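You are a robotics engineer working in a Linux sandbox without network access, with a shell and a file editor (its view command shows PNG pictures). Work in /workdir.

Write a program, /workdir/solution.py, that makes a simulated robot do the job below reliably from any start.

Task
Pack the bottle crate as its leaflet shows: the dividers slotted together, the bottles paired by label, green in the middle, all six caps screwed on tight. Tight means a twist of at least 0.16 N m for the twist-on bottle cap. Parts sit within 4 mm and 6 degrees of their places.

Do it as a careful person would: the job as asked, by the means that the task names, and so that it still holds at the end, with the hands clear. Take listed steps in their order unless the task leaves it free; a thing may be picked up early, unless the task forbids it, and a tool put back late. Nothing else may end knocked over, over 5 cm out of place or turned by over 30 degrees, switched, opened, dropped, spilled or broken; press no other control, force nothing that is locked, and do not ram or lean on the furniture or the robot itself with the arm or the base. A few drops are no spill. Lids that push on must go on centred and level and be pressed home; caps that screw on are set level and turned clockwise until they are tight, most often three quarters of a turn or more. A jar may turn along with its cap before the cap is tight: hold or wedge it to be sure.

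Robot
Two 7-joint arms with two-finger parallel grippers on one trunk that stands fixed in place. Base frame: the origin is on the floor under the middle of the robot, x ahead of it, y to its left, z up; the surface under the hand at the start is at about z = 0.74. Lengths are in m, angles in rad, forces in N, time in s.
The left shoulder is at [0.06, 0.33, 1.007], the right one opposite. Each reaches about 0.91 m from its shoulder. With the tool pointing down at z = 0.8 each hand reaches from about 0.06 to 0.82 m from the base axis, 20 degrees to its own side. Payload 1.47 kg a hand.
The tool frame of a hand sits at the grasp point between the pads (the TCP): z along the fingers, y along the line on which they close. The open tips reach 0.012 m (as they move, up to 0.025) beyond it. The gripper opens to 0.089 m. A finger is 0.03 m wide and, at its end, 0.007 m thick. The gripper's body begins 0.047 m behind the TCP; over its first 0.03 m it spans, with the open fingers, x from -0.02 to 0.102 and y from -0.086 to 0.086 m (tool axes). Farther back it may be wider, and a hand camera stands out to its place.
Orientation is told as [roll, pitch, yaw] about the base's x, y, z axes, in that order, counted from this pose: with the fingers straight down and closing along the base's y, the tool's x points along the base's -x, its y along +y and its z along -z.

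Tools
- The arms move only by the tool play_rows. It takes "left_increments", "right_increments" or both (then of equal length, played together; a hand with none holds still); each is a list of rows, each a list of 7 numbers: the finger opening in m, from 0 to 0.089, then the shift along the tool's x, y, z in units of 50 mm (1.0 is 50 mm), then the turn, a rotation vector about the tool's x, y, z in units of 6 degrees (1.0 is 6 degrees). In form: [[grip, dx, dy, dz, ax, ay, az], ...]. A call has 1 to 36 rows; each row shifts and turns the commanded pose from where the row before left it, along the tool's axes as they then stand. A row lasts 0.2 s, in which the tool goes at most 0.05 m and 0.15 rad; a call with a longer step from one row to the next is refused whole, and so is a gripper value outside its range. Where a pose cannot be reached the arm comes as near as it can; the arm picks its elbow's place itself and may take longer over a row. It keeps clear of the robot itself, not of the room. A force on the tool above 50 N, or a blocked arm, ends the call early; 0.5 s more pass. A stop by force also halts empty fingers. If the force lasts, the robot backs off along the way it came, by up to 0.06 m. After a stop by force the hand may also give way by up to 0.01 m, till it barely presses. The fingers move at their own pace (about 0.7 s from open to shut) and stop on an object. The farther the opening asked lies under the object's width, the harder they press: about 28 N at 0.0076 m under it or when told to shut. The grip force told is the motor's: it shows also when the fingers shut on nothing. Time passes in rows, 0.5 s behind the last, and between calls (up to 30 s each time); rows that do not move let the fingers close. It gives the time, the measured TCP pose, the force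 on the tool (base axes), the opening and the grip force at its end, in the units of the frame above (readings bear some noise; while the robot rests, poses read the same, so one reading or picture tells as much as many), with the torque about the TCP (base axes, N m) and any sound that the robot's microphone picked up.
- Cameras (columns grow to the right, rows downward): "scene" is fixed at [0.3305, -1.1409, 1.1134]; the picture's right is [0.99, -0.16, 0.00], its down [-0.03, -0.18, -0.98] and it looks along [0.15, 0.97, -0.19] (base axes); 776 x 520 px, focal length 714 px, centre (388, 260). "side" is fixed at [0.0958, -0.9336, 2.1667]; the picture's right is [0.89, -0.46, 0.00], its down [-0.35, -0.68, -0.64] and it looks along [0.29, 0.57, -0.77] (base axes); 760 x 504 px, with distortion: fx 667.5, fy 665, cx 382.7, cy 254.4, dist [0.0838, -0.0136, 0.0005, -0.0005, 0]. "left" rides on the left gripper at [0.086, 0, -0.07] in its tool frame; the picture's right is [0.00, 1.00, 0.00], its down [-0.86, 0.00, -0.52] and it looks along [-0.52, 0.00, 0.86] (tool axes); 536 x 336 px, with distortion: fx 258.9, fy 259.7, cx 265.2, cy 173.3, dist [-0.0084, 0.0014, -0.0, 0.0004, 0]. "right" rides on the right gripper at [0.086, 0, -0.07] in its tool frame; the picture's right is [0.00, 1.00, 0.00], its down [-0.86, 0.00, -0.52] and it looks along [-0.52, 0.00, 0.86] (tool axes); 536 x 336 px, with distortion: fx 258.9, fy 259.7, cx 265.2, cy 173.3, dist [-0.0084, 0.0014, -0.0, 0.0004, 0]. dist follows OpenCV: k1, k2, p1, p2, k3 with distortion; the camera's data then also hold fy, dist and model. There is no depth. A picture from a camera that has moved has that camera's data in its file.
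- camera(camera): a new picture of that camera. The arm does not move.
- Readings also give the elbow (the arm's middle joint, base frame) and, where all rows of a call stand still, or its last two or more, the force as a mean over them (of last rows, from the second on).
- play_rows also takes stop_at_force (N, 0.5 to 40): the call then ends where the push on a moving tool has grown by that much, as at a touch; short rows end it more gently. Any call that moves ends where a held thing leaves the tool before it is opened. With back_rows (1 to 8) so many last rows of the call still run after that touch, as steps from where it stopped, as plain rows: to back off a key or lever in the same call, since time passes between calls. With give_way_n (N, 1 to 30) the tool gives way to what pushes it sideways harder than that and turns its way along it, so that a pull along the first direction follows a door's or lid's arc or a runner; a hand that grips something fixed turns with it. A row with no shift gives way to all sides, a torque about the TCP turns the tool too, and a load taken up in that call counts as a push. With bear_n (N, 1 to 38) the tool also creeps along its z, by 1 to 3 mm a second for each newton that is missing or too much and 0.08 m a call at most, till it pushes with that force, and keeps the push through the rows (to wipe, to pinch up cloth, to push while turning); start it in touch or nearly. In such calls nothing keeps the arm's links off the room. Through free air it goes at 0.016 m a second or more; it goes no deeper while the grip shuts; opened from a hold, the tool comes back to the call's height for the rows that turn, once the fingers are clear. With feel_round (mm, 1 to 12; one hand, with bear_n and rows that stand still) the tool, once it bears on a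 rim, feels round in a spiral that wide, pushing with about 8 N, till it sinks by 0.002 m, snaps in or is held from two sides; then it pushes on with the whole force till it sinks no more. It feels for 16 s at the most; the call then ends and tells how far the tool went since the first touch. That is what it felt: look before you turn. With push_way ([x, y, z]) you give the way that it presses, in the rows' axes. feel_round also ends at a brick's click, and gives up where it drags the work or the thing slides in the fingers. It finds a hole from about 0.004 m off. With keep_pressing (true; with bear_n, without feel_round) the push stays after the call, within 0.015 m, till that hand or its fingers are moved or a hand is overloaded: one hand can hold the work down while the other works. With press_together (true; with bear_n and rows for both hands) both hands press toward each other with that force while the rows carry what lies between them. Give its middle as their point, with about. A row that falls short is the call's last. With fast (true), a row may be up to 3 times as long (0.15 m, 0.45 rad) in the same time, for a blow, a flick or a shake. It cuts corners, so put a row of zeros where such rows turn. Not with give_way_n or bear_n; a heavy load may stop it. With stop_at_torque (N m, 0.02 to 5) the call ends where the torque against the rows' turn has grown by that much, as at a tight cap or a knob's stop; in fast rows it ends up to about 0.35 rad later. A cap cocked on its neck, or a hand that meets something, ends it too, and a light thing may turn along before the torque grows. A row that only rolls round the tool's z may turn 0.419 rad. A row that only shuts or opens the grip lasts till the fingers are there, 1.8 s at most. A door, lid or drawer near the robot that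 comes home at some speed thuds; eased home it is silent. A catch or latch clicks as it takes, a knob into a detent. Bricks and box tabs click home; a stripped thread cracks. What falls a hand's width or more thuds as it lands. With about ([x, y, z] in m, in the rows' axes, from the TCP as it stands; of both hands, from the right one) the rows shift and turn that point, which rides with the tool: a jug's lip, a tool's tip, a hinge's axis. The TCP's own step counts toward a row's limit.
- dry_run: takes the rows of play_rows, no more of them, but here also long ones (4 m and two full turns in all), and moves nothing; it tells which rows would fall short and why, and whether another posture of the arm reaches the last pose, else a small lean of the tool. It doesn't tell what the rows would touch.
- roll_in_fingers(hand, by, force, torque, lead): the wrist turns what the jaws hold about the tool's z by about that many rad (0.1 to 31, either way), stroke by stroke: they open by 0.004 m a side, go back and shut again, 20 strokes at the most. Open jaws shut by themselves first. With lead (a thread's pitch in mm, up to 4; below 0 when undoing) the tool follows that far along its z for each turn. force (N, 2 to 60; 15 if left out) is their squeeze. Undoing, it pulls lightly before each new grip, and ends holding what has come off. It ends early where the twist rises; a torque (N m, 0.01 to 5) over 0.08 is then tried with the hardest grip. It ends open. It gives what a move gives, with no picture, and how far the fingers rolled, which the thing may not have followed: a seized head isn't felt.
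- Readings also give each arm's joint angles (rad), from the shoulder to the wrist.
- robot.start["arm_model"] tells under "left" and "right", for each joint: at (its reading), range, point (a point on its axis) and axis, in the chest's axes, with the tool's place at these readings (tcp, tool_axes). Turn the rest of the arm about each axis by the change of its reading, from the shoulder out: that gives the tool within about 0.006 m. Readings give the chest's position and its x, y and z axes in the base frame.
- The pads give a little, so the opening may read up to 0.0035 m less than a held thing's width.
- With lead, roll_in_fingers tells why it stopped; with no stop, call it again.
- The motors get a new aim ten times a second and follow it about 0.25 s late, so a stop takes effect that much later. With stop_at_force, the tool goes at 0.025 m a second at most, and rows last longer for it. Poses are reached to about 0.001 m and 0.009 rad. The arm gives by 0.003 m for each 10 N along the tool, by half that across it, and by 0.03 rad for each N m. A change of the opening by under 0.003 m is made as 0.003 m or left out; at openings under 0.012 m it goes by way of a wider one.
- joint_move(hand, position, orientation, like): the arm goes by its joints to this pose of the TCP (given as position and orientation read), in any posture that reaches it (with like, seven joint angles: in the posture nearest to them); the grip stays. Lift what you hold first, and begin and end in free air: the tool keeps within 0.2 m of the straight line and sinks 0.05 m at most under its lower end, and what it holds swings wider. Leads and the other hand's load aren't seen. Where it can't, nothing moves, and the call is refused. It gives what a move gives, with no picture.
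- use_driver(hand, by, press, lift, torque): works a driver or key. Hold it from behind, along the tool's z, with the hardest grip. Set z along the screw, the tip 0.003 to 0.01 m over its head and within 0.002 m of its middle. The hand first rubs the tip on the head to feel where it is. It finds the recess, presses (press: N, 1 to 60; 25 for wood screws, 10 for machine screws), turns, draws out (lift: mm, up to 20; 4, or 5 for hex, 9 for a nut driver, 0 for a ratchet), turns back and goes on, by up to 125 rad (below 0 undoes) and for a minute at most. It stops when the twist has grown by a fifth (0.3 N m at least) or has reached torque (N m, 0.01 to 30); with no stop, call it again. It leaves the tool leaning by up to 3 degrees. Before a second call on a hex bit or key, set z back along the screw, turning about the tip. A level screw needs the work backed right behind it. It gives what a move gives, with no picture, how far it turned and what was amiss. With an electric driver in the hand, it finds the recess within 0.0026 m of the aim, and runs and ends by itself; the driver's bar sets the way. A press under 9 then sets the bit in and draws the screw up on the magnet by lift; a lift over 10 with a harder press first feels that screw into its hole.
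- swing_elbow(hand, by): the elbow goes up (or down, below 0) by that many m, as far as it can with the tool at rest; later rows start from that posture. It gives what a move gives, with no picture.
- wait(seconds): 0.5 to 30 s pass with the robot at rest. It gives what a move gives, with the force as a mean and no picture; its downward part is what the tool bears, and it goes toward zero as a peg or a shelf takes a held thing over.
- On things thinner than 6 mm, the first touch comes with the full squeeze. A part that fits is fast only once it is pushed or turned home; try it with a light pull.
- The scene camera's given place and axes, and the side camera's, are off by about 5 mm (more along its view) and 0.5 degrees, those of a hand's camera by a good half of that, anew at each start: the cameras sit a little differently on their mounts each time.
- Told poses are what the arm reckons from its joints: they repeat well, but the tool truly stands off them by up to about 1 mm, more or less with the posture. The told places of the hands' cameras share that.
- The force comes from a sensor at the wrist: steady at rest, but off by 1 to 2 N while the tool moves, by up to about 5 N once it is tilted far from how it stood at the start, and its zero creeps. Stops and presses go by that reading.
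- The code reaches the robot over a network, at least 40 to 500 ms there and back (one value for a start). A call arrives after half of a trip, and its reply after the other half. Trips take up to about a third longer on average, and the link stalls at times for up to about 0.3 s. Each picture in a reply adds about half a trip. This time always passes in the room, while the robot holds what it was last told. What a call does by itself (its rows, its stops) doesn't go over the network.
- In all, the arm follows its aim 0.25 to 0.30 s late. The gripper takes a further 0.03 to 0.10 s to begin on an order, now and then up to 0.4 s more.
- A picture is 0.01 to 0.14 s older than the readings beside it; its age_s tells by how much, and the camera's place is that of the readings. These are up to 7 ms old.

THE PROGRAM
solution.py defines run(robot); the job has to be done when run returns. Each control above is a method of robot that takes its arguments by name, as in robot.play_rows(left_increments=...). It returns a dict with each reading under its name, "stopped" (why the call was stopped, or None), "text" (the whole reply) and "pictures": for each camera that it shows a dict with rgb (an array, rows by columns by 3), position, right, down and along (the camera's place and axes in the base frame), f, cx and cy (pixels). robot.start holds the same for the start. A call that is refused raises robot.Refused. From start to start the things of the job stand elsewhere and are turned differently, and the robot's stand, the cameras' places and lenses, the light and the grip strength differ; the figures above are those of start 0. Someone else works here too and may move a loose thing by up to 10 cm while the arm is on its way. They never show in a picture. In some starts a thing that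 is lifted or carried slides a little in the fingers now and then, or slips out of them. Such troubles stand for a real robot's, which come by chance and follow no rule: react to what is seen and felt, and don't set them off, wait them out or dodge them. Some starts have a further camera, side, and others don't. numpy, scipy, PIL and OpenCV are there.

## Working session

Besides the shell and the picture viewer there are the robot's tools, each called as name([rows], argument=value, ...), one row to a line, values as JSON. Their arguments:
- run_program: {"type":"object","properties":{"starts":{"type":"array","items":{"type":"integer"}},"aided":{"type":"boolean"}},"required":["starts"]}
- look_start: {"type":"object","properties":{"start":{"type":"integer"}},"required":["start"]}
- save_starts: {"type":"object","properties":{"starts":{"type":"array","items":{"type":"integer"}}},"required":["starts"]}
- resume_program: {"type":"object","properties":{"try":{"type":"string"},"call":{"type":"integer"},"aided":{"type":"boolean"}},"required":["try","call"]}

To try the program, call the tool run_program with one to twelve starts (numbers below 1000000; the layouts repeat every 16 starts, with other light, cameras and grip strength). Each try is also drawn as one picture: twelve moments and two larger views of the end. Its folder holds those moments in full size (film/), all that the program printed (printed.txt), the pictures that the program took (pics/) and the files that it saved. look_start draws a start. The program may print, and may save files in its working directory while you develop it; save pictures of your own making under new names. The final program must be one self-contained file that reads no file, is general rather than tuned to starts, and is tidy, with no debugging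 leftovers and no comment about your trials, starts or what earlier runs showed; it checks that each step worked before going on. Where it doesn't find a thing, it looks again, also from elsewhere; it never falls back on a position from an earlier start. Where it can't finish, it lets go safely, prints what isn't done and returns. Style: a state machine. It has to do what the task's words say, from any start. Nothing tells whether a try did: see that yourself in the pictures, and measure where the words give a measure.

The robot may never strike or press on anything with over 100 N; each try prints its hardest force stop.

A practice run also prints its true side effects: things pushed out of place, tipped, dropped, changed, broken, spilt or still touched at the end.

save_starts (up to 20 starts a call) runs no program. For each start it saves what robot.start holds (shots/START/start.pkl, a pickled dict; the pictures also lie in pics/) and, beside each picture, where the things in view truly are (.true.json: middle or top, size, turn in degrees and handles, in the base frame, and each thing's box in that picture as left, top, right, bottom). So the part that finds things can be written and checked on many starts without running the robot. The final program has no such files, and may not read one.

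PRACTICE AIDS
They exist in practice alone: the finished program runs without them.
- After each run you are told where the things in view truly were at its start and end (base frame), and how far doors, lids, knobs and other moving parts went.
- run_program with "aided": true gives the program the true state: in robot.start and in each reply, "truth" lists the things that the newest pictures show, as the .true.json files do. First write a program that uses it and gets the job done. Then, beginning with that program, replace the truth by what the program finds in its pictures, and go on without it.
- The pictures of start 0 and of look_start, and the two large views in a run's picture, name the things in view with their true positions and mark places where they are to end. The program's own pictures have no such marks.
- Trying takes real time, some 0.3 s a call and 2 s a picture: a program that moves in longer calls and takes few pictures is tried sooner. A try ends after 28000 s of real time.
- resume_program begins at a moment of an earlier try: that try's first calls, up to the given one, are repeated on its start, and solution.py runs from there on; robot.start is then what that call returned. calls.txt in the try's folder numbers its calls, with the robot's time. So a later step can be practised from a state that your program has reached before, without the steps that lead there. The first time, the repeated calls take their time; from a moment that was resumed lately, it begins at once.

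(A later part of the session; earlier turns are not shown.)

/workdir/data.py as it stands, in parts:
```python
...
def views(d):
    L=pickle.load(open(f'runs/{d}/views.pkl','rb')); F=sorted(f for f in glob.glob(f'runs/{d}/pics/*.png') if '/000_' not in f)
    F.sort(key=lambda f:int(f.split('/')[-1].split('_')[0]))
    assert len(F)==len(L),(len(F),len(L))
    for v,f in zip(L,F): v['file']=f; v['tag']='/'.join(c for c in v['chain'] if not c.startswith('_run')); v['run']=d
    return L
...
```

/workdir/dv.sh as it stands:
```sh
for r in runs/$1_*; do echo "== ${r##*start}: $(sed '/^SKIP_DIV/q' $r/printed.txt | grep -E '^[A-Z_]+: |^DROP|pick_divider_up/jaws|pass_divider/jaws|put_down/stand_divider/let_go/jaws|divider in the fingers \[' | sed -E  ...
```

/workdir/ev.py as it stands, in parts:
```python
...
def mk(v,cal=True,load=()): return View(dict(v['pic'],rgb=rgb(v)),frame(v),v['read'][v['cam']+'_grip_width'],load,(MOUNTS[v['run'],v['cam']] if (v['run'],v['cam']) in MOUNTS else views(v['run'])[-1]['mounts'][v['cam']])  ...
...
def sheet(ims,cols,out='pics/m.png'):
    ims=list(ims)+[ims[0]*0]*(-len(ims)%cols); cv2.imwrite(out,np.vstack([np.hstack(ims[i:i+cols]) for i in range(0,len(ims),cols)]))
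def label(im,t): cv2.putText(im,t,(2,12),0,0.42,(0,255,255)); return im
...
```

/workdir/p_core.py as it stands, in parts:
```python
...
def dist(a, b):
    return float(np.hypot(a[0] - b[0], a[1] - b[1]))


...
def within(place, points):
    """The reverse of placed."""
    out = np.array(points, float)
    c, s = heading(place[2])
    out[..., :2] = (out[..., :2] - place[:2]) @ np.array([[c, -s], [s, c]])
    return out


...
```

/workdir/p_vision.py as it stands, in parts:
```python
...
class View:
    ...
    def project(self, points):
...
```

run_program(starts=[0,1,3,4,6,7,8,9,12,13,14,15], aided=true)

```text
start 0: the program ran to its end; ended at 841 s after 382 calls; force stops 0; side effects: none; picture: runs/028_start0/film.png
truly, at the start (base frame, m): bottle crate middle [0.623, 0.091, 0.777], turned 93.0 degrees; long divider middle [0.755, -0.171, 0.779], turned -81.0 degrees; short divider middle [0.672, -0.184, 0.779], turned -81.0 degrees; short divider middle [0.713, -0.178, 0.779], turned -81.0 degrees; ripe mango bottle middle [0.75, 0.09, 0.814], turned -105.0 degrees; ripe mango bottle middle [0.591, 0.428, 0.814], turned 36.0 degrees; green mango bottle middle [0.497, 0.335, 0.814], turned -92.0 degrees; green mango bottle middle [0.854, 0.414, 0.814], turned 40.0 degrees; mango milk bottle middle [0.752, 0.371, 0.814], turned -166.0 degrees; mango milk bottle middle [0.625, 0.276, 0.814], turned -166.0 degrees; twist-on bottle cap middle [0.496, 0.071, 0.748], turned 113.0 degrees; twist-on bottle cap middle [0.459, -0.063, 0.748], turned 179.0 degrees; twist-on bottle cap middle [0.448, -0.202, 0.748], turned -39.0 degrees; twist-on bottle cap middle [0.559, -0.098, 0.748], turned -159.0 degrees; twist-on bottle cap middle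 [0.598, -0.165, 0.748], turned -94.0 degrees; twist-on bottle cap middle [0.566, -0.244, 0.748], turned -127.0 degrees
truly, at the end (base frame, m): bottle crate middle [0.545, 0.046, 0.777], turned 162.0 degrees; long divider middle [0.544, 0.045, 0.779], turned -18.0 degrees; short divider middle [0.666, -0.185, 0.779], turned -81.0 degrees; short divider middle [0.678, -0.201, 0.779], turned -81.0 degrees; ripe mango bottle middle [0.75, 0.09, 0.814], turned -105.0 degrees; ripe mango bottle middle [0.591, 0.428, 0.814], turned 36.0 degrees; green mango bottle middle [0.497, 0.335, 0.814], turned -92.0 degrees; green mango bottle middle [0.854, 0.414, 0.814], turned 40.0 degrees; mango milk bottle middle [0.752, 0.371, 0.814], turned -166.0 degrees; mango milk bottle middle [0.625, 0.276, 0.814], turned -166.0 degrees; twist-on bottle cap middle [0.488, -0.134, 0.748], turned 19.0 degrees; twist-on bottle cap middle [0.459, -0.063, 0.748], turned 179.0 degrees; twist-on bottle cap middle [0.448, -0.202, 0.748], turned -39.0 degrees; twist-on bottle cap middle [0.559, -0.098, 0.748], turned -159.0 degrees; twist-on bottle cap middle [0.59, -0.167, 0.748], turned -93.0 degrees; twist-on bottle cap middle [0.566, -0.244, 0.748], turned -127.0 degrees
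s/park/swing R [0.55, -0.4204, 1.0804] [0, 0, -135] F [0.4, 0.0, -0.5] T [-0.01, 0.06, 0.0] w 0.0888 0.0 q [-0.2, 0.1, 0.0, 1.6, -0.0, 1.4, -1.0] 
Not done: 2 dividers to fit, 6 bottles to place, 6 caps to screw tight, and the last check.
                                                                                                                                                                                                                                                                                                                                                                                                                                                                                                                                                                                                                                                                                                                                                                                                                                                                                                                                                                                                                                                                                                                                                                                                                                                                                                                                                                                                                                                                                                                                                                                                                                                                                                                                                                                                                                                                                                                                                                                                                                                                                                                                                                                                                                                 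                                       troubles {0: 2, 1: 6} calls 382 pics 86 clock 840.7 real 598

start 1: the program ran to its end; ended at 715 s after 374 calls; force stops 0; side effects: none; picture: runs/028_start1/film.png
truly, at the start (base frame, m): bottle crate middle [0.612, 0.001, 0.777], turned -81.0 degrees; long divider middle [0.732, -0.265, 0.779], turned -90.0 degrees; short divider middle [0.648, -0.265, 0.779], turned -90.0 degrees; short divider middle [0.69, -0.265, 0.779], turned -90.0 degrees; ripe mango bottle middle [0.704, 0.169, 0.814], turned 155.0 degrees; ripe mango bottle middle [0.536, 0.355, 0.814], turned 169.0 degrees; green mango bottle middle [0.479, 0.159, 0.814], turned -1.0 degrees; green mango bottle middle [0.653, 0.351, 0.814], turned 103.0 degrees; mango milk bottle middle [0.766, 0.292, 0.814], turned 86.0 degrees; mango milk bottle middle [0.525, 0.245, 0.814], turned -121.0 degrees; twist-on bottle cap middle [0.461, -0.134, 0.748], turned -62.0 degrees; twist-on bottle cap middle [0.441, -0.256, 0.748], turned -165.0 degrees; twist-on bottle cap middle [0.482, -0.326, 0.748], turned 149.0 degrees; twist-on bottle cap middle [0.545, -0.182, 0.748], turned 24.0 degrees; twist-on bottle cap middle [0.565, -0.286, 0.748], turned -6.0 degrees; twist-on bottle cap middle [0.617, -0.374, 0.748], turned 78.0 degrees
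truly, at the end (base frame, m): bottle crate middle [0.561, -0.001, 0.777], turned 0.0 degrees; long divider middle [0.561, -0.001, 0.779], turned 180.0 degrees; short divider middle [0.608, -0.211, 0.778], turned -63.0 degrees; short divider middle [0.592, -0.002, 0.779], turned -90.0 degrees; ripe mango bottle middle [0.704, 0.169, 0.814], turned 155.0 degrees; ripe mango bottle middle [0.536, 0.355, 0.814], turned 169.0 degrees; green mango bottle middle [0.479, 0.159, 0.814], turned -1.0 degrees; green mango bottle middle [0.653, 0.351, 0.814], turned 103.0 degrees; mango milk bottle middle [0.766, 0.292, 0.814], turned 86.0 degrees; mango milk bottle middle [0.525, 0.245, 0.814], turned -121.0 degrees; twist-on bottle cap middle [0.461, -0.134, 0.748], turned -62.0 degrees; twist-on bottle cap middle [0.441, -0.256, 0.748], turned -165.0 degrees; twist-on bottle cap middle [0.482, -0.326, 0.748], turned 149.0 degrees; twist-on bottle cap middle [0.544, -0.181, 0.748], turned 24.0 degrees; twist-on bottle cap middle [0.565, -0.286, 0.748], turned -6.0 degrees; twist-on bottle cap middle [0.617, -0.374, 0.748], turned 78.0 degrees
wing R [0.5503, -0.4191, 1.0809] [0, 0, -135] F [0.5, 0.6, -1.0] T [-0.08, 0.09, 0.0] w 0.0883 0.1 q [-0.3, 0.1, 0.1, 1.6, -0.0, 1.4, -1.0] 
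Not done: 1 dividers to fit, 6 bottles to place, 6 caps to screw tight, and the last check.
                                                                                                                                                                                                                                                                                                                                                                                                                                                                                                                                                                                                                                                                                                                                                                                                                                                                                                                                                                                                                                                                                                                                                                                                                                                                                                                                                                                                                                                                                                                                                                                                                                                                                                                                                                                                                                                                                                                                                                                                                                                                                                                                                                                                                                                                                        troubles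 {0: 1, 1: 1, 2: 6} calls 374 pics 86 clock 714.4 real 526

start 3: the program ran to its end; ended at 599 s after 264 calls; force stops 0; side effects: none; picture: runs/028_start3/film.png
truly, at the start (base frame, m): bottle crate middle [0.644, 0.041, 0.777], turned -90.0 degrees; long divider middle [0.76, -0.207, 0.779], turned -89.0 degrees; short divider middle [0.676, -0.208, 0.779], turned -89.0 degrees; short divider middle [0.718, -0.207, 0.779], turned -89.0 degrees; ripe mango bottle middle [0.744, 0.216, 0.814], turned 110.0 degrees; ripe mango bottle middle [0.473, 0.275, 0.814], turned 150.0 degrees; green mango bottle middle [0.566, 0.324, 0.814], turned -46.0 degrees; green mango bottle middle [0.751, 0.406, 0.814], turned -44.0 degrees; mango milk bottle middle [0.635, 0.211, 0.814], turned 38.0 degrees; mango milk bottle middle [0.451, 0.095, 0.814], turned -179.0 degrees; twist-on bottle cap middle [0.479, -0.151, 0.748], turned -145.0 degrees; twist-on bottle cap middle [0.454, -0.233, 0.748], turned 71.0 degrees; twist-on bottle cap middle [0.453, -0.303, 0.748], turned -53.0 degrees; twist-on bottle cap middle [0.601, -0.121, 0.748], turned -142.0 degrees; twist-on bottle cap middle [0.6, -0.189, 0.748], turned -86.0 degrees; twist-on bottle cap middle [0.592, -0.266, 0.748], turned 106.0 degrees
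truly, at the end (base frame, m): bottle crate middle [0.561, 0.014, 0.777], turned 0.0 degrees; long divider middle [0.649, -0.122, 0.812], turned -51.0 degrees; short divider middle [0.668, -0.208, 0.779], turned -89.0 degrees; short divider middle [0.711, -0.207, 0.779], turned -89.0 degrees; ripe mango bottle middle [0.744, 0.216, 0.814], turned 110.0 degrees; ripe mango bottle middle [0.473, 0.275, 0.814], turned 150.0 degrees; green mango bottle middle [0.566, 0.324, 0.814], turned -46.0 degrees; green mango bottle middle [0.751, 0.406, 0.814], turned -44.0 degrees; mango milk bottle middle [0.635, 0.211, 0.814], turned 38.0 degrees; mango milk bottle middle [0.47, 0.178, 0.814], turned 174.0 degrees; twist-on bottle cap middle [0.479, -0.151, 0.748], turned -145.0 degrees; twist-on bottle cap middle [0.454, -0.233, 0.748], turned 71.0 degrees; twist-on bottle cap middle [0.453, -0.303, 0.748], turned -53.0 degrees; twist-on bottle cap middle [0.601, -0.121, 0.748], turned -142.0 degrees; twist-on bottle cap middle [0.514, -0.213, 0.748], turned -84.0 degrees; twist-on bottle cap middle [0.592, -0.266, 0.748], turned 106.0 degrees
s/park/swing R [0.5499, -0.4206, 1.0806] [0, 0, -135] F [-0.1, 0.3, -0.4] T [-0.05, -0.01, -0.01] w 0.0883 0.1 q [-0.3, 0.1, 0.1, 1.6, -0.0, 1.4, -1.0] 
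Not done: 3 dividers to fit, 6 bottles to place, 6 caps to screw tight, and the last check.
                                                                                                                                                                                                                                                                                                                                                                                                                                                                                                                                                                                                                                                                                                                                                                                                                                                                                                                                                                                                                                                                                                                                                                                                                                                                                                                                                                                                                                                                                                                                                                                                                                                                                                                                                                                                                                                                                                                                                                                                                                                                                                                                                                                                                                                                                        troubles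 {0: 6} calls 264 pics 64 clock 599.0 real 393

start 4: the program ran to its end; ended at 676 s after 333 calls; force stops 0; side effects: none; picture: runs/028_start4/film.png
truly, at the start (base frame, m): bottle crate middle [0.537, 0.0, 0.777], turned -96.0 degrees; long divider middle [0.645, -0.298, 0.779], turned -88.0 degrees; short divider middle [0.561, -0.301, 0.779], turned -88.0 degrees; short divider middle [0.603, -0.299, 0.779], turned -88.0 degrees; ripe mango bottle middle [0.627, 0.187, 0.814], turned -64.0 degrees; ripe mango bottle middle [0.432, 0.377, 0.814], turned 8.0 degrees; green mango bottle middle [0.367, 0.13, 0.814], turned -2.0 degrees; green mango bottle middle [0.741, 0.326, 0.814], turned 8.0 degrees; mango milk bottle middle [0.545, 0.287, 0.814], turned -176.0 degrees; mango milk bottle middle [0.465, 0.164, 0.814], turned -155.0 degrees; twist-on bottle cap middle [0.361, -0.024, 0.748], turned 110.0 degrees; twist-on bottle cap middle [0.376, -0.249, 0.748], turned -18.0 degrees; twist-on bottle cap middle [0.355, -0.361, 0.748], turned -68.0 degrees; twist-on bottle cap middle [0.563, -0.177, 0.748], turned 1.0 degrees; twist-on bottle cap middle [0.487, -0.245, 0.748], turned -21.0 degrees; twist-on bottle cap middle [0.42, -0.365, 0.748], turned -172.0 degrees
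truly, at the end (base frame, m): bottle crate middle [0.54, 0.002, 0.777], turned -180.0 degrees; long divider middle [0.54, 0.003, 0.779], turned 0.0 degrees; short divider middle [0.509, 0.003, 0.779], turned 90.0 degrees; short divider middle [0.571, 0.002, 0.779], turned 90.0 degrees; ripe mango bottle middle [0.627, 0.187, 0.814], turned -64.0 degrees; ripe mango bottle middle [0.432, 0.377, 0.814], turned 8.0 degrees; green mango bottle middle [0.367, 0.13, 0.814], turned -2.0 degrees; green mango bottle middle [0.741, 0.326, 0.814], turned 8.0 degrees; mango milk bottle middle [0.545, 0.287, 0.814], turned -176.0 degrees; mango milk bottle middle [0.465, 0.164, 0.814], turned -155.0 degrees; twist-on bottle cap middle [0.361, -0.024, 0.748], turned 110.0 degrees; twist-on bottle cap middle [0.376, -0.249, 0.748], turned -18.0 degrees; twist-on bottle cap middle [0.355, -0.361, 0.748], turned -68.0 degrees; twist-on bottle cap middle [0.561, -0.173, 0.748], turned 3.0 degrees; twist-on bottle cap middle [0.488, -0.243, 0.748], turned -22.0 degrees; twist-on bottle cap middle [0.42, -0.365, 0.748], turned -172.0 degrees
ng R [0.5501, -0.4202, 1.0797] [0, 0, -135] F [-0.5, 0.9, 1.1] T [-0.12, -0.08, -0.01] w 0.016 0.0 q [-0.1, 0.1, -0.0, 1.6, 0.0, 1.4, -1.0] 
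Not done: 0 dividers to fit, 6 bottles to place, 6 caps to screw tight, and the last check.
                                                                                                                                                                                                                                                                                                                                                                                                                                                                                                                                                                                                                                                                                                                                                                                                                                                                                                                                                                                                                                                                                                                                                                                                                                                                                                                                                                                                                                                                                                                                                                                                                                                                                                                                                                                                                                                                                                                                                                                                                                                                                                                                                                                                                                                                                        troubles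 {0: 2, 1: 1, 2: 1} calls 333 pics 65 clock 675.6 real 563

start 6: the program ran to its end; ended at 731 s after 328 calls; force stops 0; side effects: none; picture: runs/028_start6/film.png
truly, at the start (base frame, m): bottle crate middle [0.607, 0.037, 0.777], turned -75.0 degrees; long divider middle [0.693, -0.258, 0.779], turned -91.0 degrees; short divider middle [0.609, -0.256, 0.779], turned -91.0 degrees; short divider middle [0.651, -0.257, 0.779], turned -91.0 degrees; ripe mango bottle middle [0.631, 0.221, 0.814], turned -158.0 degrees; ripe mango bottle middle [0.557, 0.409, 0.814], turned -25.0 degrees; green mango bottle middle [0.435, 0.313, 0.814], turned -25.0 degrees; green mango bottle middle [0.757, 0.338, 0.814], turned -23.0 degrees; mango milk bottle middle [0.586, 0.316, 0.814], turned -47.0 degrees; mango milk bottle middle [0.501, 0.223, 0.814], turned 133.0 degrees; twist-on bottle cap middle [0.414, 0.084, 0.748], turned -149.0 degrees; twist-on bottle cap middle [0.412, -0.163, 0.748], turned 48.0 degrees; twist-on bottle cap middle [0.438, -0.295, 0.748], turned -108.0 degrees; twist-on bottle cap middle [0.63, -0.125, 0.748], turned -118.0 degrees; twist-on bottle cap middle [0.549, -0.12, 0.748], turned -88.0 degrees; twist-on bottle cap middle [0.516, -0.195, 0.748], turned -9.0 degrees
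truly, at the end (base frame, m): bottle crate middle [0.555, 0.015, 0.777], turned 0.0 degrees; long divider middle [0.555, 0.015, 0.779], turned -180.0 degrees; short divider middle [0.61, -0.257, 0.779], turned -91.0 degrees; short divider middle [0.57, -0.194, 0.746], turned -115.0 degrees; ripe mango bottle middle [0.631, 0.221, 0.814], turned -158.0 degrees; ripe mango bottle middle [0.557, 0.409, 0.814], turned -25.0 degrees; green mango bottle middle [0.435, 0.313, 0.814], turned -25.0 degrees; green mango bottle middle [0.757, 0.338, 0.814], turned -23.0 degrees; mango milk bottle middle [0.586, 0.316, 0.814], turned -47.0 degrees; mango milk bottle middle [0.501, 0.223, 0.814], turned 133.0 degrees; twist-on bottle cap middle [0.422, 0.164, 0.748], turned -116.0 degrees; twist-on bottle cap middle [0.412, -0.163, 0.748], turned 48.0 degrees; twist-on bottle cap middle [0.438, -0.295, 0.748], turned -108.0 degrees; twist-on bottle cap middle [0.63, -0.125, 0.748], turned -118.0 degrees; twist-on bottle cap middle [0.548, -0.12, 0.748], turned -88.0 degrees; twist-on bottle cap middle [0.513, -0.194, 0.748], turned -12.0 degrees
ark/swing R [0.5502, -0.4197, 1.0798] [0, 0, -135] F [0.9, 0.1, -0.7] T [-0.02, 0.16, 0.01] w 0.0887 0.0 q [-0.3, 0.1, 0.2, 1.6, -0.0, 1.4, -1.0] 
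Not done: 2 dividers to fit, 6 bottles to place, 6 caps to screw tight, and the last check.
                                                                                                                                                                                                                                                                                                                                                                                                                                                                                                                                                                                                                                                                                                                                                                                                                                                                                                                                                                                                                                                                                                                                                                                                                                                                                                                                                                                                                                                                                                                                                                                                                                                                                                                                                                                                                                                                                                                                                                                                                                                                                                                                                                                                                                                                                        troubles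 {0: 1, 1: 6} calls 328 pics 84 clock 730.8 real 548

start 7: the program ran to its end; ended at 675 s after 360 calls; force stops 0; side effects: none; picture: runs/028_start7/film.png
truly, at the start (base frame, m): bottle crate middle [0.673, 0.116, 0.777], turned 6.0 degrees; long divider middle [0.746, -0.082, 0.779], turned -88.0 degrees; short divider middle [0.662, -0.085, 0.779], turned -88.0 degrees; short divider middle [0.704, -0.083, 0.779], turned -88.0 degrees; ripe mango bottle middle [0.687, 0.37, 0.814], turned 29.0 degrees; ripe mango bottle middle [0.632, 0.489, 0.814], turned 87.0 degrees; green mango bottle middle [0.552, 0.411, 0.814], turned 81.0 degrees; green mango bottle middle [0.778, 0.51, 0.814], turned -110.0 degrees; mango milk bottle middle [0.847, 0.41, 0.814], turned -83.0 degrees; mango milk bottle middle [0.542, 0.289, 0.814], turned 42.0 degrees; twist-on bottle cap middle [0.456, -0.042, 0.748], turned -117.0 degrees; twist-on bottle cap middle [0.451, -0.123, 0.748], turned -94.0 degrees; twist-on bottle cap middle [0.457, -0.255, 0.748], turned -137.0 degrees; twist-on bottle cap middle [0.461, 0.154, 0.748], turned 109.0 degrees; twist-on bottle cap middle [0.593, -0.091, 0.748], turned 122.0 degrees; twist-on bottle cap middle [0.568, -0.215, 0.748], turned -162.0 degrees
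truly, at the end (base frame, m): bottle crate middle [0.549, 0.031, 0.777], turned 17.0 degrees; long divider middle [0.549, 0.031, 0.779], turned 17.0 degrees; short divider middle [0.637, -0.086, 0.779], turned -87.0 degrees; short divider middle [0.575, -0.046, 0.797], turned -47.0 degrees; ripe mango bottle middle [0.687, 0.37, 0.814], turned 29.0 degrees; ripe mango bottle middle [0.632, 0.489, 0.814], turned 87.0 degrees; green mango bottle middle [0.552, 0.411, 0.814], turned 81.0 degrees; green mango bottle middle [0.778, 0.51, 0.814], turned -110.0 degrees; mango milk bottle middle [0.847, 0.41, 0.814], turned -83.0 degrees; mango milk bottle middle [0.542, 0.289, 0.814], turned 42.0 degrees; twist-on bottle cap middle [0.532, -0.145, 0.748], turned -129.0 degrees; twist-on bottle cap middle [0.451, -0.123, 0.748], turned -94.0 degrees; twist-on bottle cap middle [0.455, -0.262, 0.748], turned -144.0 degrees; twist-on bottle cap middle [0.461, 0.154, 0.748], turned 109.0 degrees; twist-on bottle cap middle [0.594, -0.094, 0.748], turned 121.0 degrees; twist-on bottle cap middle [0.568, -0.216, 0.748], turned -162.0 degrees
/park/swing R [0.5505, -0.42, 1.0797] [0, 0, -135] F [0.0, 0.2, -0.3] T [-0.02, 0.01, 0.01] w 0.0888 0.2 q [-0.3, 0.1, 0.1, 1.6, -0.0, 1.4, -1.0] 
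Not done: 2 dividers to fit, 6 bottles to place, 6 caps to screw tight, and the last check.
                                                                                                                                                                                                                                                                                                                                                                                                                                                                                                                                                                                                                                                                                                                                                                                                                                                                                                                                                                                                                                                                                                                                                                                                                                                                                                                                                                                                                                                                                                                                                                                                                                                                                                                                                                                                                                                                                                                                                                                                                                                                                                                                                                                                                                                                                        troubles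 {0: 2, 1: 6} calls 360 pics 84 clock 674.6 real 501

start 8: the program ran to its end; ended at 733 s after 357 calls; force stops 0; side effects: none; picture: runs/028_start8/film.png
truly, at the start (base frame, m): bottle crate middle [0.681, 0.025, 0.777], turned -139.0 degrees; long divider middle [0.782, -0.213, 0.779], turned -74.0 degrees; short divider middle [0.701, -0.236, 0.779], turned -74.0 degrees; short divider middle [0.741, -0.225, 0.779], turned -74.0 degrees; ripe mango bottle middle [0.712, 0.229, 0.814], turned 148.0 degrees; ripe mango bottle middle [0.503, 0.421, 0.814], turned 120.0 degrees; green mango bottle middle [0.622, 0.329, 0.814], turned -27.0 degrees; green mango bottle middle [0.664, 0.43, 0.814], turned -12.0 degrees; mango milk bottle middle [0.813, 0.368, 0.814], turned -64.0 degrees; mango milk bottle middle [0.576, 0.239, 0.814], turned 74.0 degrees; twist-on bottle cap middle [0.487, -0.066, 0.748], turned -99.0 degrees; twist-on bottle cap middle [0.593, -0.278, 0.748], turned -73.0 degrees; twist-on bottle cap middle [0.511, -0.309, 0.748], turned 90.0 degrees; twist-on bottle cap middle [0.515, -0.133, 0.748], turned 37.0 degrees; twist-on bottle cap middle [0.589, -0.194, 0.748], turned -93.0 degrees; twist-on bottle cap middle [0.654, -0.343, 0.748], turned 109.0 degrees
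truly, at the end (base frame, m): bottle crate middle [0.569, 0.002, 0.777], turned 180.0 degrees; long divider middle [0.569, 0.002, 0.779], turned 180.0 degrees; short divider middle [0.673, -0.244, 0.779], turned -74.0 degrees; short divider middle [0.621, -0.115, 0.771], turned -45.0 degrees; ripe mango bottle middle [0.712, 0.229, 0.814], turned 148.0 degrees; ripe mango bottle middle [0.503, 0.421, 0.814], turned 120.0 degrees; green mango bottle middle [0.622, 0.329, 0.814], turned -27.0 degrees; green mango bottle middle [0.664, 0.43, 0.814], turned -12.0 degrees; mango milk bottle middle [0.813, 0.368, 0.814], turned -64.0 degrees; mango milk bottle middle [0.576, 0.239, 0.814], turned 74.0 degrees; twist-on bottle cap middle [0.507, -0.215, 0.748], turned -50.0 degrees; twist-on bottle cap middle [0.593, -0.278, 0.748], turned -73.0 degrees; twist-on bottle cap middle [0.511, -0.309, 0.748], turned 90.0 degrees; twist-on bottle cap middle [0.515, -0.133, 0.748], turned 37.0 degrees; twist-on bottle cap middle [0.589, -0.194, 0.748], turned -93.0 degrees; twist-on bottle cap middle [0.654, -0.343, 0.748], turned 109.0 degrees
park/swing R [0.5503, -0.4198, 1.0803] [0, 0, -135] F [0.1, -0.4, -0.4] T [0.05, 0.04, 0.0] w 0.0889 0.0 q [-0.4, 0.1, 0.2, 1.6, -0.0, 1.4, -1.0] 
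Not done: 2 dividers to fit, 6 bottles to place, 6 caps to screw tight, and the last check.
                                                                                                                                                                                                                                                                                                                                                                                                                                                                                                                                                                                                                                                                                                                                                                                                                                                                                                                                                                                                                                                                                                                                                                                                                                                                                                                                                                                                                                                                                                                                                                                                                                                                                                                                                                                                                                                                                                                                                                                                                                                                                                                                                                                                                                                                                        troubles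 {0: 2, 1: 6} calls 357 pics 85 clock 732.7 real 507

start 9: the program ran to its end; ended at 955 s after 454 calls; force stops 0; side effects: none; picture: runs/028_start9/film.png
truly, at the start (base frame, m): bottle crate middle [0.604, 0.13, 0.777], turned 53.0 degrees; long divider middle [0.714, -0.149, 0.779], turned -107.0 degrees; short divider middle [0.633, -0.125, 0.779], turned -107.0 degrees; short divider middle [0.673, -0.137, 0.779], turned -107.0 degrees; ripe mango bottle middle [0.685, 0.301, 0.814], turned 173.0 degrees; ripe mango bottle middle [0.588, 0.463, 0.814], turned -70.0 degrees; green mango bottle middle [0.48, 0.398, 0.814], turned -2.0 degrees; green mango bottle middle [0.72, 0.498, 0.814], turned 134.0 degrees; mango milk bottle middle [0.774, 0.416, 0.814], turned 87.0 degrees; mango milk bottle middle [0.596, 0.316, 0.814], turned -17.0 degrees; twist-on bottle cap middle [0.401, 0.154, 0.748], turned -14.0 degrees; twist-on bottle cap middle [0.402, -0.122, 0.748], turned -76.0 degrees; twist-on bottle cap middle [0.442, -0.206, 0.748], turned -83.0 degrees; twist-on bottle cap middle [0.55, -0.075, 0.748], turned -91.0 degrees; twist-on bottle cap middle [0.4, -0.043, 0.748], turned -179.0 degrees; twist-on bottle cap middle [0.485, -0.072, 0.748], turned -124.0 degrees
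truly, at the end (base frame, m): bottle crate middle [0.502, 0.088, 0.777], turned 0.0 degrees; long divider middle [0.502, 0.088, 0.779], turned 0.0 degrees; short divider middle [0.601, -0.082, 0.771], turned -137.0 degrees; short divider middle [0.533, 0.087, 0.779], turned 90.0 degrees; ripe mango bottle middle [0.685, 0.301, 0.814], turned 173.0 degrees; ripe mango bottle middle [0.588, 0.463, 0.814], turned -70.0 degrees; green mango bottle middle [0.48, 0.398, 0.814], turned -2.0 degrees; green mango bottle middle [0.72, 0.498, 0.814], turned 134.0 degrees; mango milk bottle middle [0.774, 0.416, 0.814], turned 87.0 degrees; mango milk bottle middle [0.596, 0.316, 0.814], turned -17.0 degrees; twist-on bottle cap middle [0.509, -0.157, 0.748], turned -14.0 degrees; twist-on bottle cap middle [0.402, -0.122, 0.748], turned -76.0 degrees; twist-on bottle cap middle [0.442, -0.206, 0.748], turned -83.0 degrees; twist-on bottle cap middle [0.55, -0.077, 0.748], turned -90.0 degrees; twist-on bottle cap middle [0.4, -0.043, 0.748], turned -179.0 degrees; twist-on bottle cap middle [0.485, -0.072, 0.748], turned -124.0 degrees
ng R [0.5497, -0.4206, 1.0796] [0, 0, -135] F [-0.2, -0.1, 1.1] T [0.03, 0.03, -0.02] w 0.0888 0.0 q [-0.3, 0.1, 0.1, 1.6, -0.0, 1.4, -1.0] 
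Not done: 1 dividers to fit, 6 bottles to place, 6 caps to screw tight, and the last check.
                                                                                                                                                                                                                                                                                                                                                                                                                                                                                                                                                                                                                                                                                                                                                                                                                                                                                                                                                                                                                                                                                                                                                                                                                                                                                                                                                                                                                                                                                                                                                                                                                                                                                                                                                                                                                                                                                                                                                                                                                                                                                                                                                                                                                                                                                        troubles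 {0: 2, 1: 1, 2: 6} calls 454 pics 97 clock 955.0 real 692

start 12: the program ran to its end; ended at 839 s after 408 calls; force stops 0; side effects: none; picture: runs/028_start12/film.png
truly, at the start (base frame, m): bottle crate middle [0.612, -0.054, 0.777], turned 165.0 degrees; long divider middle [0.757, -0.302, 0.779], turned -78.0 degrees; short divider middle [0.675, -0.32, 0.779], turned -78.0 degrees; short divider middle [0.716, -0.311, 0.779], turned -78.0 degrees; ripe mango bottle middle [0.784, 0.137, 0.814], turned 120.0 degrees; ripe mango bottle middle [0.557, 0.345, 0.814], turned -6.0 degrees; green mango bottle middle [0.517, 0.195, 0.814], turned 3.0 degrees; green mango bottle middle [0.649, 0.288, 0.814], turned -10.0 degrees; mango milk bottle middle [0.789, 0.236, 0.814], turned -127.0 degrees; mango milk bottle middle [0.633, 0.12, 0.814], turned -47.0 degrees; twist-on bottle cap middle [0.525, -0.185, 0.748], turned -90.0 degrees; twist-on bottle cap middle [0.501, -0.252, 0.748], turned -9.0 degrees; twist-on bottle cap middle [0.504, -0.35, 0.748], turned 61.0 degrees; twist-on bottle cap middle [0.601, -0.184, 0.748], turned -87.0 degrees; twist-on bottle cap middle [0.608, -0.248, 0.748], turned -91.0 degrees; twist-on bottle cap middle [0.57, -0.34, 0.748], turned -11.0 degrees
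truly, at the end (base frame, m): bottle crate middle [0.559, 0.0, 0.777], turned 180.0 degrees; long divider middle [0.558, 0.001, 0.779], turned 0.0 degrees; short divider middle [0.66, -0.325, 0.779], turned -84.0 degrees; short divider middle [0.691, -0.295, 0.779], turned -81.0 degrees; ripe mango bottle middle [0.784, 0.137, 0.814], turned 120.0 degrees; ripe mango bottle middle [0.557, 0.345, 0.814], turned -6.0 degrees; green mango bottle middle [0.517, 0.195, 0.814], turned 3.0 degrees; green mango bottle middle [0.649, 0.288, 0.814], turned -10.0 degrees; mango milk bottle middle [0.789, 0.236, 0.814], turned -127.0 degrees; mango milk bottle middle [0.633, 0.12, 0.814], turned -47.0 degrees; twist-on bottle cap middle [0.525, -0.185, 0.748], turned -90.0 degrees; twist-on bottle cap middle [0.501, -0.252, 0.748], turned -9.0 degrees; twist-on bottle cap middle [0.504, -0.35, 0.748], turned 61.0 degrees; twist-on bottle cap middle [0.601, -0.184, 0.748], turned -87.0 degrees; twist-on bottle cap middle [0.608, -0.248, 0.748], turned -91.0 degrees; twist-on bottle cap middle [0.57, -0.34, 0.748], turned -11.0 degrees
/swing R [0.5495, -0.4201, 1.0801] [0, 0, -135] F [-0.7, -0.3, 0.3] T [0.04, -0.11, -0.01] w 0.0883 0.2 q [-0.3, 0.1, 0.2, 1.6, -0.0, 1.4, -1.0] 
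Not done: 2 dividers to fit, 6 bottles to place, 6 caps to screw tight, and the last check.
                                                                                                                                                                                                                                                                                                                                                                                                                                                                                                                                                                                                                                                                                                                                                                                                                                                                                                                                                                                                                                                                                                                                                                                                                                                                                                                                                                                                                                                                                                                                                                                                                                                                                                                                                                                                                                                                                                                                                                                                                                                                                                                                                                                                                                                                                        troubles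 {0: 4, 1: 6} calls 408 pics 105 clock 838.8 real 609

start 13: the program ran to its end; ended at 829 s after 444 calls; force stops 0; side effects: bc holder tipped; picture: runs/028_start13/film.png
truly, at the start (base frame, m): bottle crate middle [0.624, -0.105, 0.777], turned 170.0 degrees; long divider middle [0.693, -0.306, 0.779], turned -98.0 degrees; short divider middle [0.61, -0.294, 0.779], turned -98.0 degrees; short divider middle [0.651, -0.3, 0.779], turned -98.0 degrees; ripe mango bottle middle [0.606, 0.107, 0.814], turned -6.0 degrees; ripe mango bottle middle [0.469, 0.315, 0.814], turned 56.0 degrees; green mango bottle middle [0.412, 0.185, 0.814], turned -8.0 degrees; green mango bottle middle [0.833, 0.212, 0.814], turned -142.0 degrees; mango milk bottle middle [0.583, 0.205, 0.814], turned 105.0 degrees; mango milk bottle middle [0.484, 0.067, 0.814], turned 14.0 degrees; twist-on bottle cap middle [0.45, -0.097, 0.748], turned 81.0 degrees; twist-on bottle cap middle [0.458, -0.31, 0.748], turned -124.0 degrees; twist-on bottle cap middle [0.426, -0.39, 0.748], turned -46.0 degrees; twist-on bottle cap middle [0.422, -0.206, 0.748], turned 144.0 degrees; twist-on bottle cap middle [0.543, -0.277, 0.748], turned -85.0 degrees; twist-on bottle cap middle [0.526, -0.358, 0.748], turned -10.0 degrees
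truly, at the end (base frame, m): bottle crate middle [0.541, -0.044, 0.777], turned -180.0 degrees; long divider middle [0.541, -0.044, 0.779], turned 0.0 degrees; short divider middle [0.528, -0.378, 0.757], turned 123.0 degrees; short divider middle [0.633, -0.295, 0.741], turned -98.0 degrees; ripe mango bottle middle [0.606, 0.107, 0.814], turned -6.0 degrees; ripe mango bottle middle [0.469, 0.315, 0.814], turned 56.0 degrees; green mango bottle middle [0.412, 0.185, 0.814], turned -8.0 degrees; green mango bottle middle [0.833, 0.212, 0.814], turned -142.0 degrees; mango milk bottle middle [0.583, 0.205, 0.814], turned 105.0 degrees; mango milk bottle middle [0.484, 0.067, 0.814], turned 14.0 degrees; twist-on bottle cap middle [0.503, -0.224, 0.748], turned -153.0 degrees; twist-on bottle cap middle [0.458, -0.31, 0.748], turned -125.0 degrees; twist-on bottle cap middle [0.426, -0.39, 0.748], turned -46.0 degrees; twist-on bottle cap middle [0.415, -0.214, 0.748], turned 139.0 degrees; twist-on bottle cap middle [0.547, -0.277, 0.748], turned -79.0 degrees; twist-on bottle cap middle [0.526, -0.359, 0.748], turned -10.0 degrees
rk/swing R [0.5501, -0.4195, 1.0803] [0, 0, -135] F [-0.1, 0.0, 0.2] T [0.02, -0.04, -0.01] w 0.0887 0.1 q [-0.2, 0.1, 0.0, 1.6, 0.0, 1.4, -1.0] 
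Not done: 2 dividers to fit, 6 bottles to place, 6 caps to screw tight, and the last check.
                                                                                                                                                                                                                                                                                                                                                                                                                                                                                                                                                                                                                                                                                                                                                                                                                                                                                                                                                                                                                                                                                                                                                                                                                                                                                                                                                                                                                                                                                                                                                                                                                                                                                                                                                                                                                                                                                                                                                                                                                                                                                                                                                                                                                                                                                        troubles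 {0: 2, 1: 6} calls 444 pics 141 clock 829.2 real 654

start 14: the program ran to its end; ended at 454 s after 244 calls; force stops 0; side effects: none; picture: runs/028_start14/film.png
truly, at the start (base frame, m): bottle crate middle [0.515, 0.071, 0.777], turned -86.0 degrees; long divider middle [0.719, -0.21, 0.779], turned -62.0 degrees; short divider middle [0.644, -0.249, 0.779], turned -62.0 degrees; short divider middle [0.682, -0.229, 0.779], turned -62.0 degrees; ripe mango bottle middle [0.666, 0.167, 0.814], turned 179.0 degrees; ripe mango bottle middle [0.455, 0.42, 0.814], turned -12.0 degrees; green mango bottle middle [0.425, 0.285, 0.814], turned 111.0 degrees; green mango bottle middle [0.546, 0.385, 0.814], turned -114.0 degrees; mango milk bottle middle [0.631, 0.271, 0.814], turned 161.0 degrees; mango milk bottle middle [0.365, 0.135, 0.814], turned -97.0 degrees; twist-on bottle cap middle [0.369, -0.083, 0.748], turned 46.0 degrees; twist-on bottle cap middle [0.392, -0.159, 0.748], turned 176.0 degrees; twist-on bottle cap middle [0.359, -0.291, 0.748], turned 59.0 degrees; twist-on bottle cap middle [0.36, -0.012, 0.748], turned -118.0 degrees; twist-on bottle cap middle [0.52, -0.198, 0.748], turned -105.0 degrees; twist-on bottle cap middle [0.502, -0.322, 0.748], turned 100.0 degrees
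truly, at the end (base frame, m): bottle crate middle [0.522, 0.075, 0.777], turned 0.0 degrees; long divider middle [0.619, -0.109, 0.775], turned -77.0 degrees; short divider middle [0.644, -0.249, 0.779], turned -62.0 degrees; short divider middle [0.681, -0.23, 0.779], turned -62.0 degrees; ripe mango bottle middle [0.666, 0.167, 0.814], turned 179.0 degrees; ripe mango bottle middle [0.455, 0.42, 0.814], turned -12.0 degrees; green mango bottle middle [0.425, 0.285, 0.814], turned 111.0 degrees; green mango bottle middle [0.546, 0.385, 0.814], turned -114.0 degrees; mango milk bottle middle [0.631, 0.271, 0.814], turned 161.0 degrees; mango milk bottle middle [0.365, 0.135, 0.814], turned -97.0 degrees; twist-on bottle cap middle [0.369, -0.083, 0.748], turned 46.0 degrees; twist-on bottle cap middle [0.392, -0.159, 0.748], turned 176.0 degrees; twist-on bottle cap middle [0.359, -0.291, 0.748], turned 59.0 degrees; twist-on bottle cap middle [0.36, -0.012, 0.748], turned -118.0 degrees; twist-on bottle cap middle [0.52, -0.198, 0.748], turned -105.0 degrees; twist-on bottle cap middle [0.502, -0.322, 0.748], turned 100.0 degrees
hands/park/swing R [0.5494, -0.4194, 1.0808] [0, 0, -135] F [0.5, -0.2, 0.2] T [0.03, 0.07, 0.01] w 0.0887 0.1 q [-0.3, 0.1, 0.1, 1.6, -0.0, 1.4, -1.0] 
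Not done: 3 dividers to fit, 6 bottles to place, 6 caps to screw tight, and the last check.
                                                                                                                                                                                                                                                                                                                                                                                                                                                                                                                                                                                                                                                                                                                                                                                                                                                                                                                                                                                                                                                                                                                                                                                                                                                                                                                                                                                                                                                                                                                                                                                                                                                                                                                                                                                                                                                                                                                                                                                                                                                                                                                                                                                                                                                                                        troubles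 {0: 6} calls 244 pics 62 clock 453.5 real 315

start 15: the program ran to its end; ended at 509 s after 272 calls; force stops 0; side effects: none; picture: runs/028_start15/film.png
truly, at the start (base frame, m): bottle crate middle [0.625, 0.095, 0.777], turned -90.0 degrees; long divider middle [0.748, -0.178, 0.779], turned -90.0 degrees; short divider middle [0.664, -0.179, 0.779], turned -90.0 degrees; short divider middle [0.706, -0.178, 0.779], turned -90.0 degrees; ripe mango bottle middle [0.738, 0.276, 0.814], turned -45.0 degrees; ripe mango bottle middle [0.542, 0.457, 0.814], turned -75.0 degrees; green mango bottle middle [0.496, 0.354, 0.814], turned -174.0 degrees; green mango bottle middle [0.892, 0.452, 0.814], turned 1.0 degrees; mango milk bottle middle [0.635, 0.424, 0.814], turned -171.0 degrees; mango milk bottle middle [0.536, 0.254, 0.814], turned -53.0 degrees; twist-on bottle cap middle [0.47, 0.049, 0.748], turned -160.0 degrees; twist-on bottle cap middle [0.503, -0.127, 0.748], turned -91.0 degrees; twist-on bottle cap middle [0.449, -0.218, 0.748], turned 165.0 degrees; twist-on bottle cap middle [0.511, -0.026, 0.748], turned 68.0 degrees; twist-on bottle cap middle [0.605, -0.097, 0.748], turned 0.0 degrees; twist-on bottle cap middle [0.579, -0.162, 0.748], turned -79.0 degrees
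truly, at the end (base frame, m): bottle crate middle [0.54, 0.043, 0.777], turned 0.0 degrees; long divider middle [0.639, -0.093, 0.771], turned -99.0 degrees; short divider middle [0.665, -0.179, 0.779], turned -90.0 degrees; short divider middle [0.707, -0.178, 0.779], turned -90.0 degrees; ripe mango bottle middle [0.738, 0.276, 0.814], turned -45.0 degrees; ripe mango bottle middle [0.542, 0.457, 0.814], turned -75.0 degrees; green mango bottle middle [0.496, 0.354, 0.814], turned -174.0 degrees; green mango bottle middle [0.892, 0.452, 0.814], turned 1.0 degrees; mango milk bottle middle [0.635, 0.424, 0.814], turned -171.0 degrees; mango milk bottle middle [0.536, 0.254, 0.814], turned -53.0 degrees; twist-on bottle cap middle [0.541, -0.085, 0.748], turned 88.0 degrees; twist-on bottle cap middle [0.503, -0.127, 0.748], turned -91.0 degrees; twist-on bottle cap middle [0.449, -0.218, 0.748], turned 165.0 degrees; twist-on bottle cap middle [0.53, -0.216, 0.748], turned 95.0 degrees; twist-on bottle cap middle [0.605, -0.097, 0.748], turned 0.0 degrees; twist-on bottle cap middle [0.579, -0.162, 0.748], turned -79.0 degrees
ands/park/swing R [0.5504, -0.4195, 1.0807] [0, 0, -135] F [-0.1, 0.0, 0.0] T [0.02, -0.01, 0.01] w 0.0887 0.1 q [-0.3, 0.1, 0.1, 1.6, -0.0, 1.4, -1.0] 
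Not done: 3 dividers to fit, 6 bottles to place, 6 caps to screw tight, and the last check.
                                                                                                                                                                                                                                                                                                                                                                                                                                                                                                                                                                                                                                                                                                                                                                                                                                                                                                                                                                                                                                                                                                                                                                                                                                                                                                                                                                                                                                                                                                                                                                                                                                                                                                                                                                                                                                                                                                                                                                                                                                                                                                                                                                                                                                                                                        troubles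 {0: 6} calls 272 pics 66 clock 509.1 real 359
```

```bash
cd /workdir; bash dv.sh 028 | sed 's/ in fingers \[[^]]*\] sup/ h/g; s/fingers closed to 0.000 m, which is no [a-z]* divider/empty/g; s/no hand can get at dropped divider/nogrip/g; s/stopped in row [0-9]* (right hand): held thing left tool;/SLIP/g; s/fingers did not get dropped divider/miss/g'; cat t1.py
```

```text
== 0: SET_CRATE: fingers closed to 0.000 m, which is no crate|DROP kind 1|160 up R 0.06|167 pass L 0.008|168 pass R 0.088| h 0.82|DROP kind 0|T: empty|357 up R 0.012|P: miss|
== 1: DROP kind 1|F: SLIP |103 up R 0.002|104 up R 0.012| h 0.73|DROP kind 0| h 0.72|DROP kind 1|229 up R 0.025|P: miss|T: empty|
== 12: SET_CRATE: fingers closed to 0.000 m, which is no crate|DROP kind 1|T: empty|188 up R 0.002|189 up R 0.012| h 0.81|DROP kind 1|P: fingers met|383 up R 0.003|P: miss|
== 13: DROP kind 0|120 up R 0.043|P: other hand did not get divider|189 up R 0.002|190 up R 0.012| h 0.79|T: rack is not seen|
== 14: DROP kind 1|T: empty|
== 15: DROP kind 1|T: empty|
== 3: DROP kind 1|T: empty|
== 4: DROP kind 1|106 up L 0.0|P: miss|142 up R 0.062|149 pass L 0.002|150 pass R 0.088| h 0.67|DROP kind 1|220 up L 0.060|228 pass R 0.006|229 pass L 0.088| h 0.81|DROP kind 0|298 up R 0.062|305 pass L 0.003|306 pass R 0.088| h 0.65|
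== 6: DROP kind 0| h 0.76|DROP kind 1|P: fingers met|
== 7: SET_CRATE: cap is not seen|DROP kind 1|151 up L 0.062|159 pass R 0.004|160 pass L 0.088| h 0.85|DROP kind 1|T: empty|P: nogrip|T: empty|
== 8: SET_CRATE: cap is not seen|DROP kind 1|150 up R 0.002|151 up R 0.012| h 0.72|DROP kind 1|T: empty|
== 9: DROP kind 0|120 up R 0.056|P: SLIP |155 up R 0.062|162 pass L 0.003|163 pass R 0.088| h 0.59|DROP kind 1|237 up L 0.056|245 pass R 0.012|246 pass L 0.088| h 0.79|DROP kind 1|T: empty|
from ev import *
ims=[]
for r in [r for r in RUNS if r[:3]==sys.argv[1]]:
    V=views(r); T=open(f'runs/{r}/printed.txt').read().split('\n'); ns=[int(T[k+1].split()[0]) for k,l in enumerate(T) if l.startswith('DROP')]
    for n in ns[-1:]:
        vs=[v for v in V if v['n']>n and v['tag']=='survey/look_down'][:6]
        D=[t for v in vs for t in v['truth'] if ('long divider'==t['name'] if len(ns)==1 else 'divider' in t['name'] and t['tilt']>4)]
        if not D: continue
        c=np.array(D[0]['centre']); v=min(vs,key=lambda v:dist(v['pic']['position'],c)); p=mk(v).project(c); print(r[9:],c*1e3,D[0]['tilt'],within(v['world']['rack'],c[:2])*1e3)
        im=cv2.getRectSubPix(rgb(v)[...,::-1].copy(),(170,170),(float(p[0]),float(p[1]))); ims.append(label(cv2.resize(im,None,fx=1.5,fy=1.5,interpolation=cv2.INTER_CUBIC),r[9:]))
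sheet(ims,4)
```

```bash
cd /workdir; cat > t1.py <<'E'
from ev import *
ims=[]
END={0:(.678,-.201,.779),1:(.608,-.211,.778),3:(.649,-.122,.812),6:(.57,-.194,.746),7:(.575,-.046,.797),8:(.621,-.115,.771),9:(.601,-.082,.771),12:(.691,-.295,.779),13:(.633,-.295,.741),14:(.619,-.109,.775),15:(.639,-.093,.771)}
for s,c in END.items():
    r=f'028_start{s}'; V=views(r); T=open(f'runs/{r}/printed.txt').read().split('\n'); n=[int(T[k+1].split()[0]) for k,l in enumerate(T) if l.startswith('DROP')][-1]
    vs=[v for v in V if v['n']>n and v['tag']=='survey/look_down'][:6]
    D={(t['name'][0],*np.round(np.array(t['centre'])*1e3).astype(int).tolist(),t['tilt']) for v in vs for t in v['truth'] if 'divider' in t['name'] and dist(t['centre'],c)<.04}
    c=np.array(c); v=min(vs,key=lambda v:dist(v['pic']['position'],c)); p=mk(v).project(c); print(s,n,D,within(v['world']['rack'],c[:2])*1e3)
    im=cv2.getRectSubPix(rgb(v)[...,::-1].copy(),(170,170),(float(p[0]),float(p[1]))); ims.append(label(cv2.resize(im,None,fx=1.5,fy=1.5,interpolation=cv2.INTER_CUBIC),r[9:]))
sheet(ims,4)
E
python3 t1.py
```

```text
0 204 {('s', 677, -200, 777, 21), ('s', 662, -186, 779, 4)} [-30.03 -17.23]
1 194 {('s', 616, -209, 760, 73)} [-79.05  53.41]
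3 92 {('l', 649, -122, 812, 30)} [-61.22  86.61]
6 144 {('s', 569, -194, 746, 81)} [-82.94  62.18]
7 192 {('s', 575, -46, 797, 78)} [-101.1    42.85]
8 182 {('s', 621, -115, 771, 10)} [-58.29 137.53]
9 283 {('s', 601, -82, 771, 0)} [-83.41  32.32]
12 219 {('s', 674, -320, 779, 4), ('s', 710, -284, 765, 93)} [-21.67  21.56]
13 84 {('s', 650, -300, 779, 4), ('s', 609, -294, 779, 0), ('l', 671, -306, 787, 45)} [-18.69   2.51]
14 69 {('l', 619, -109, 775, 3)} [  1.18 135.65]
15 98 {('l', 639, -93, 771, 1)} [-67.51  86.41]
```

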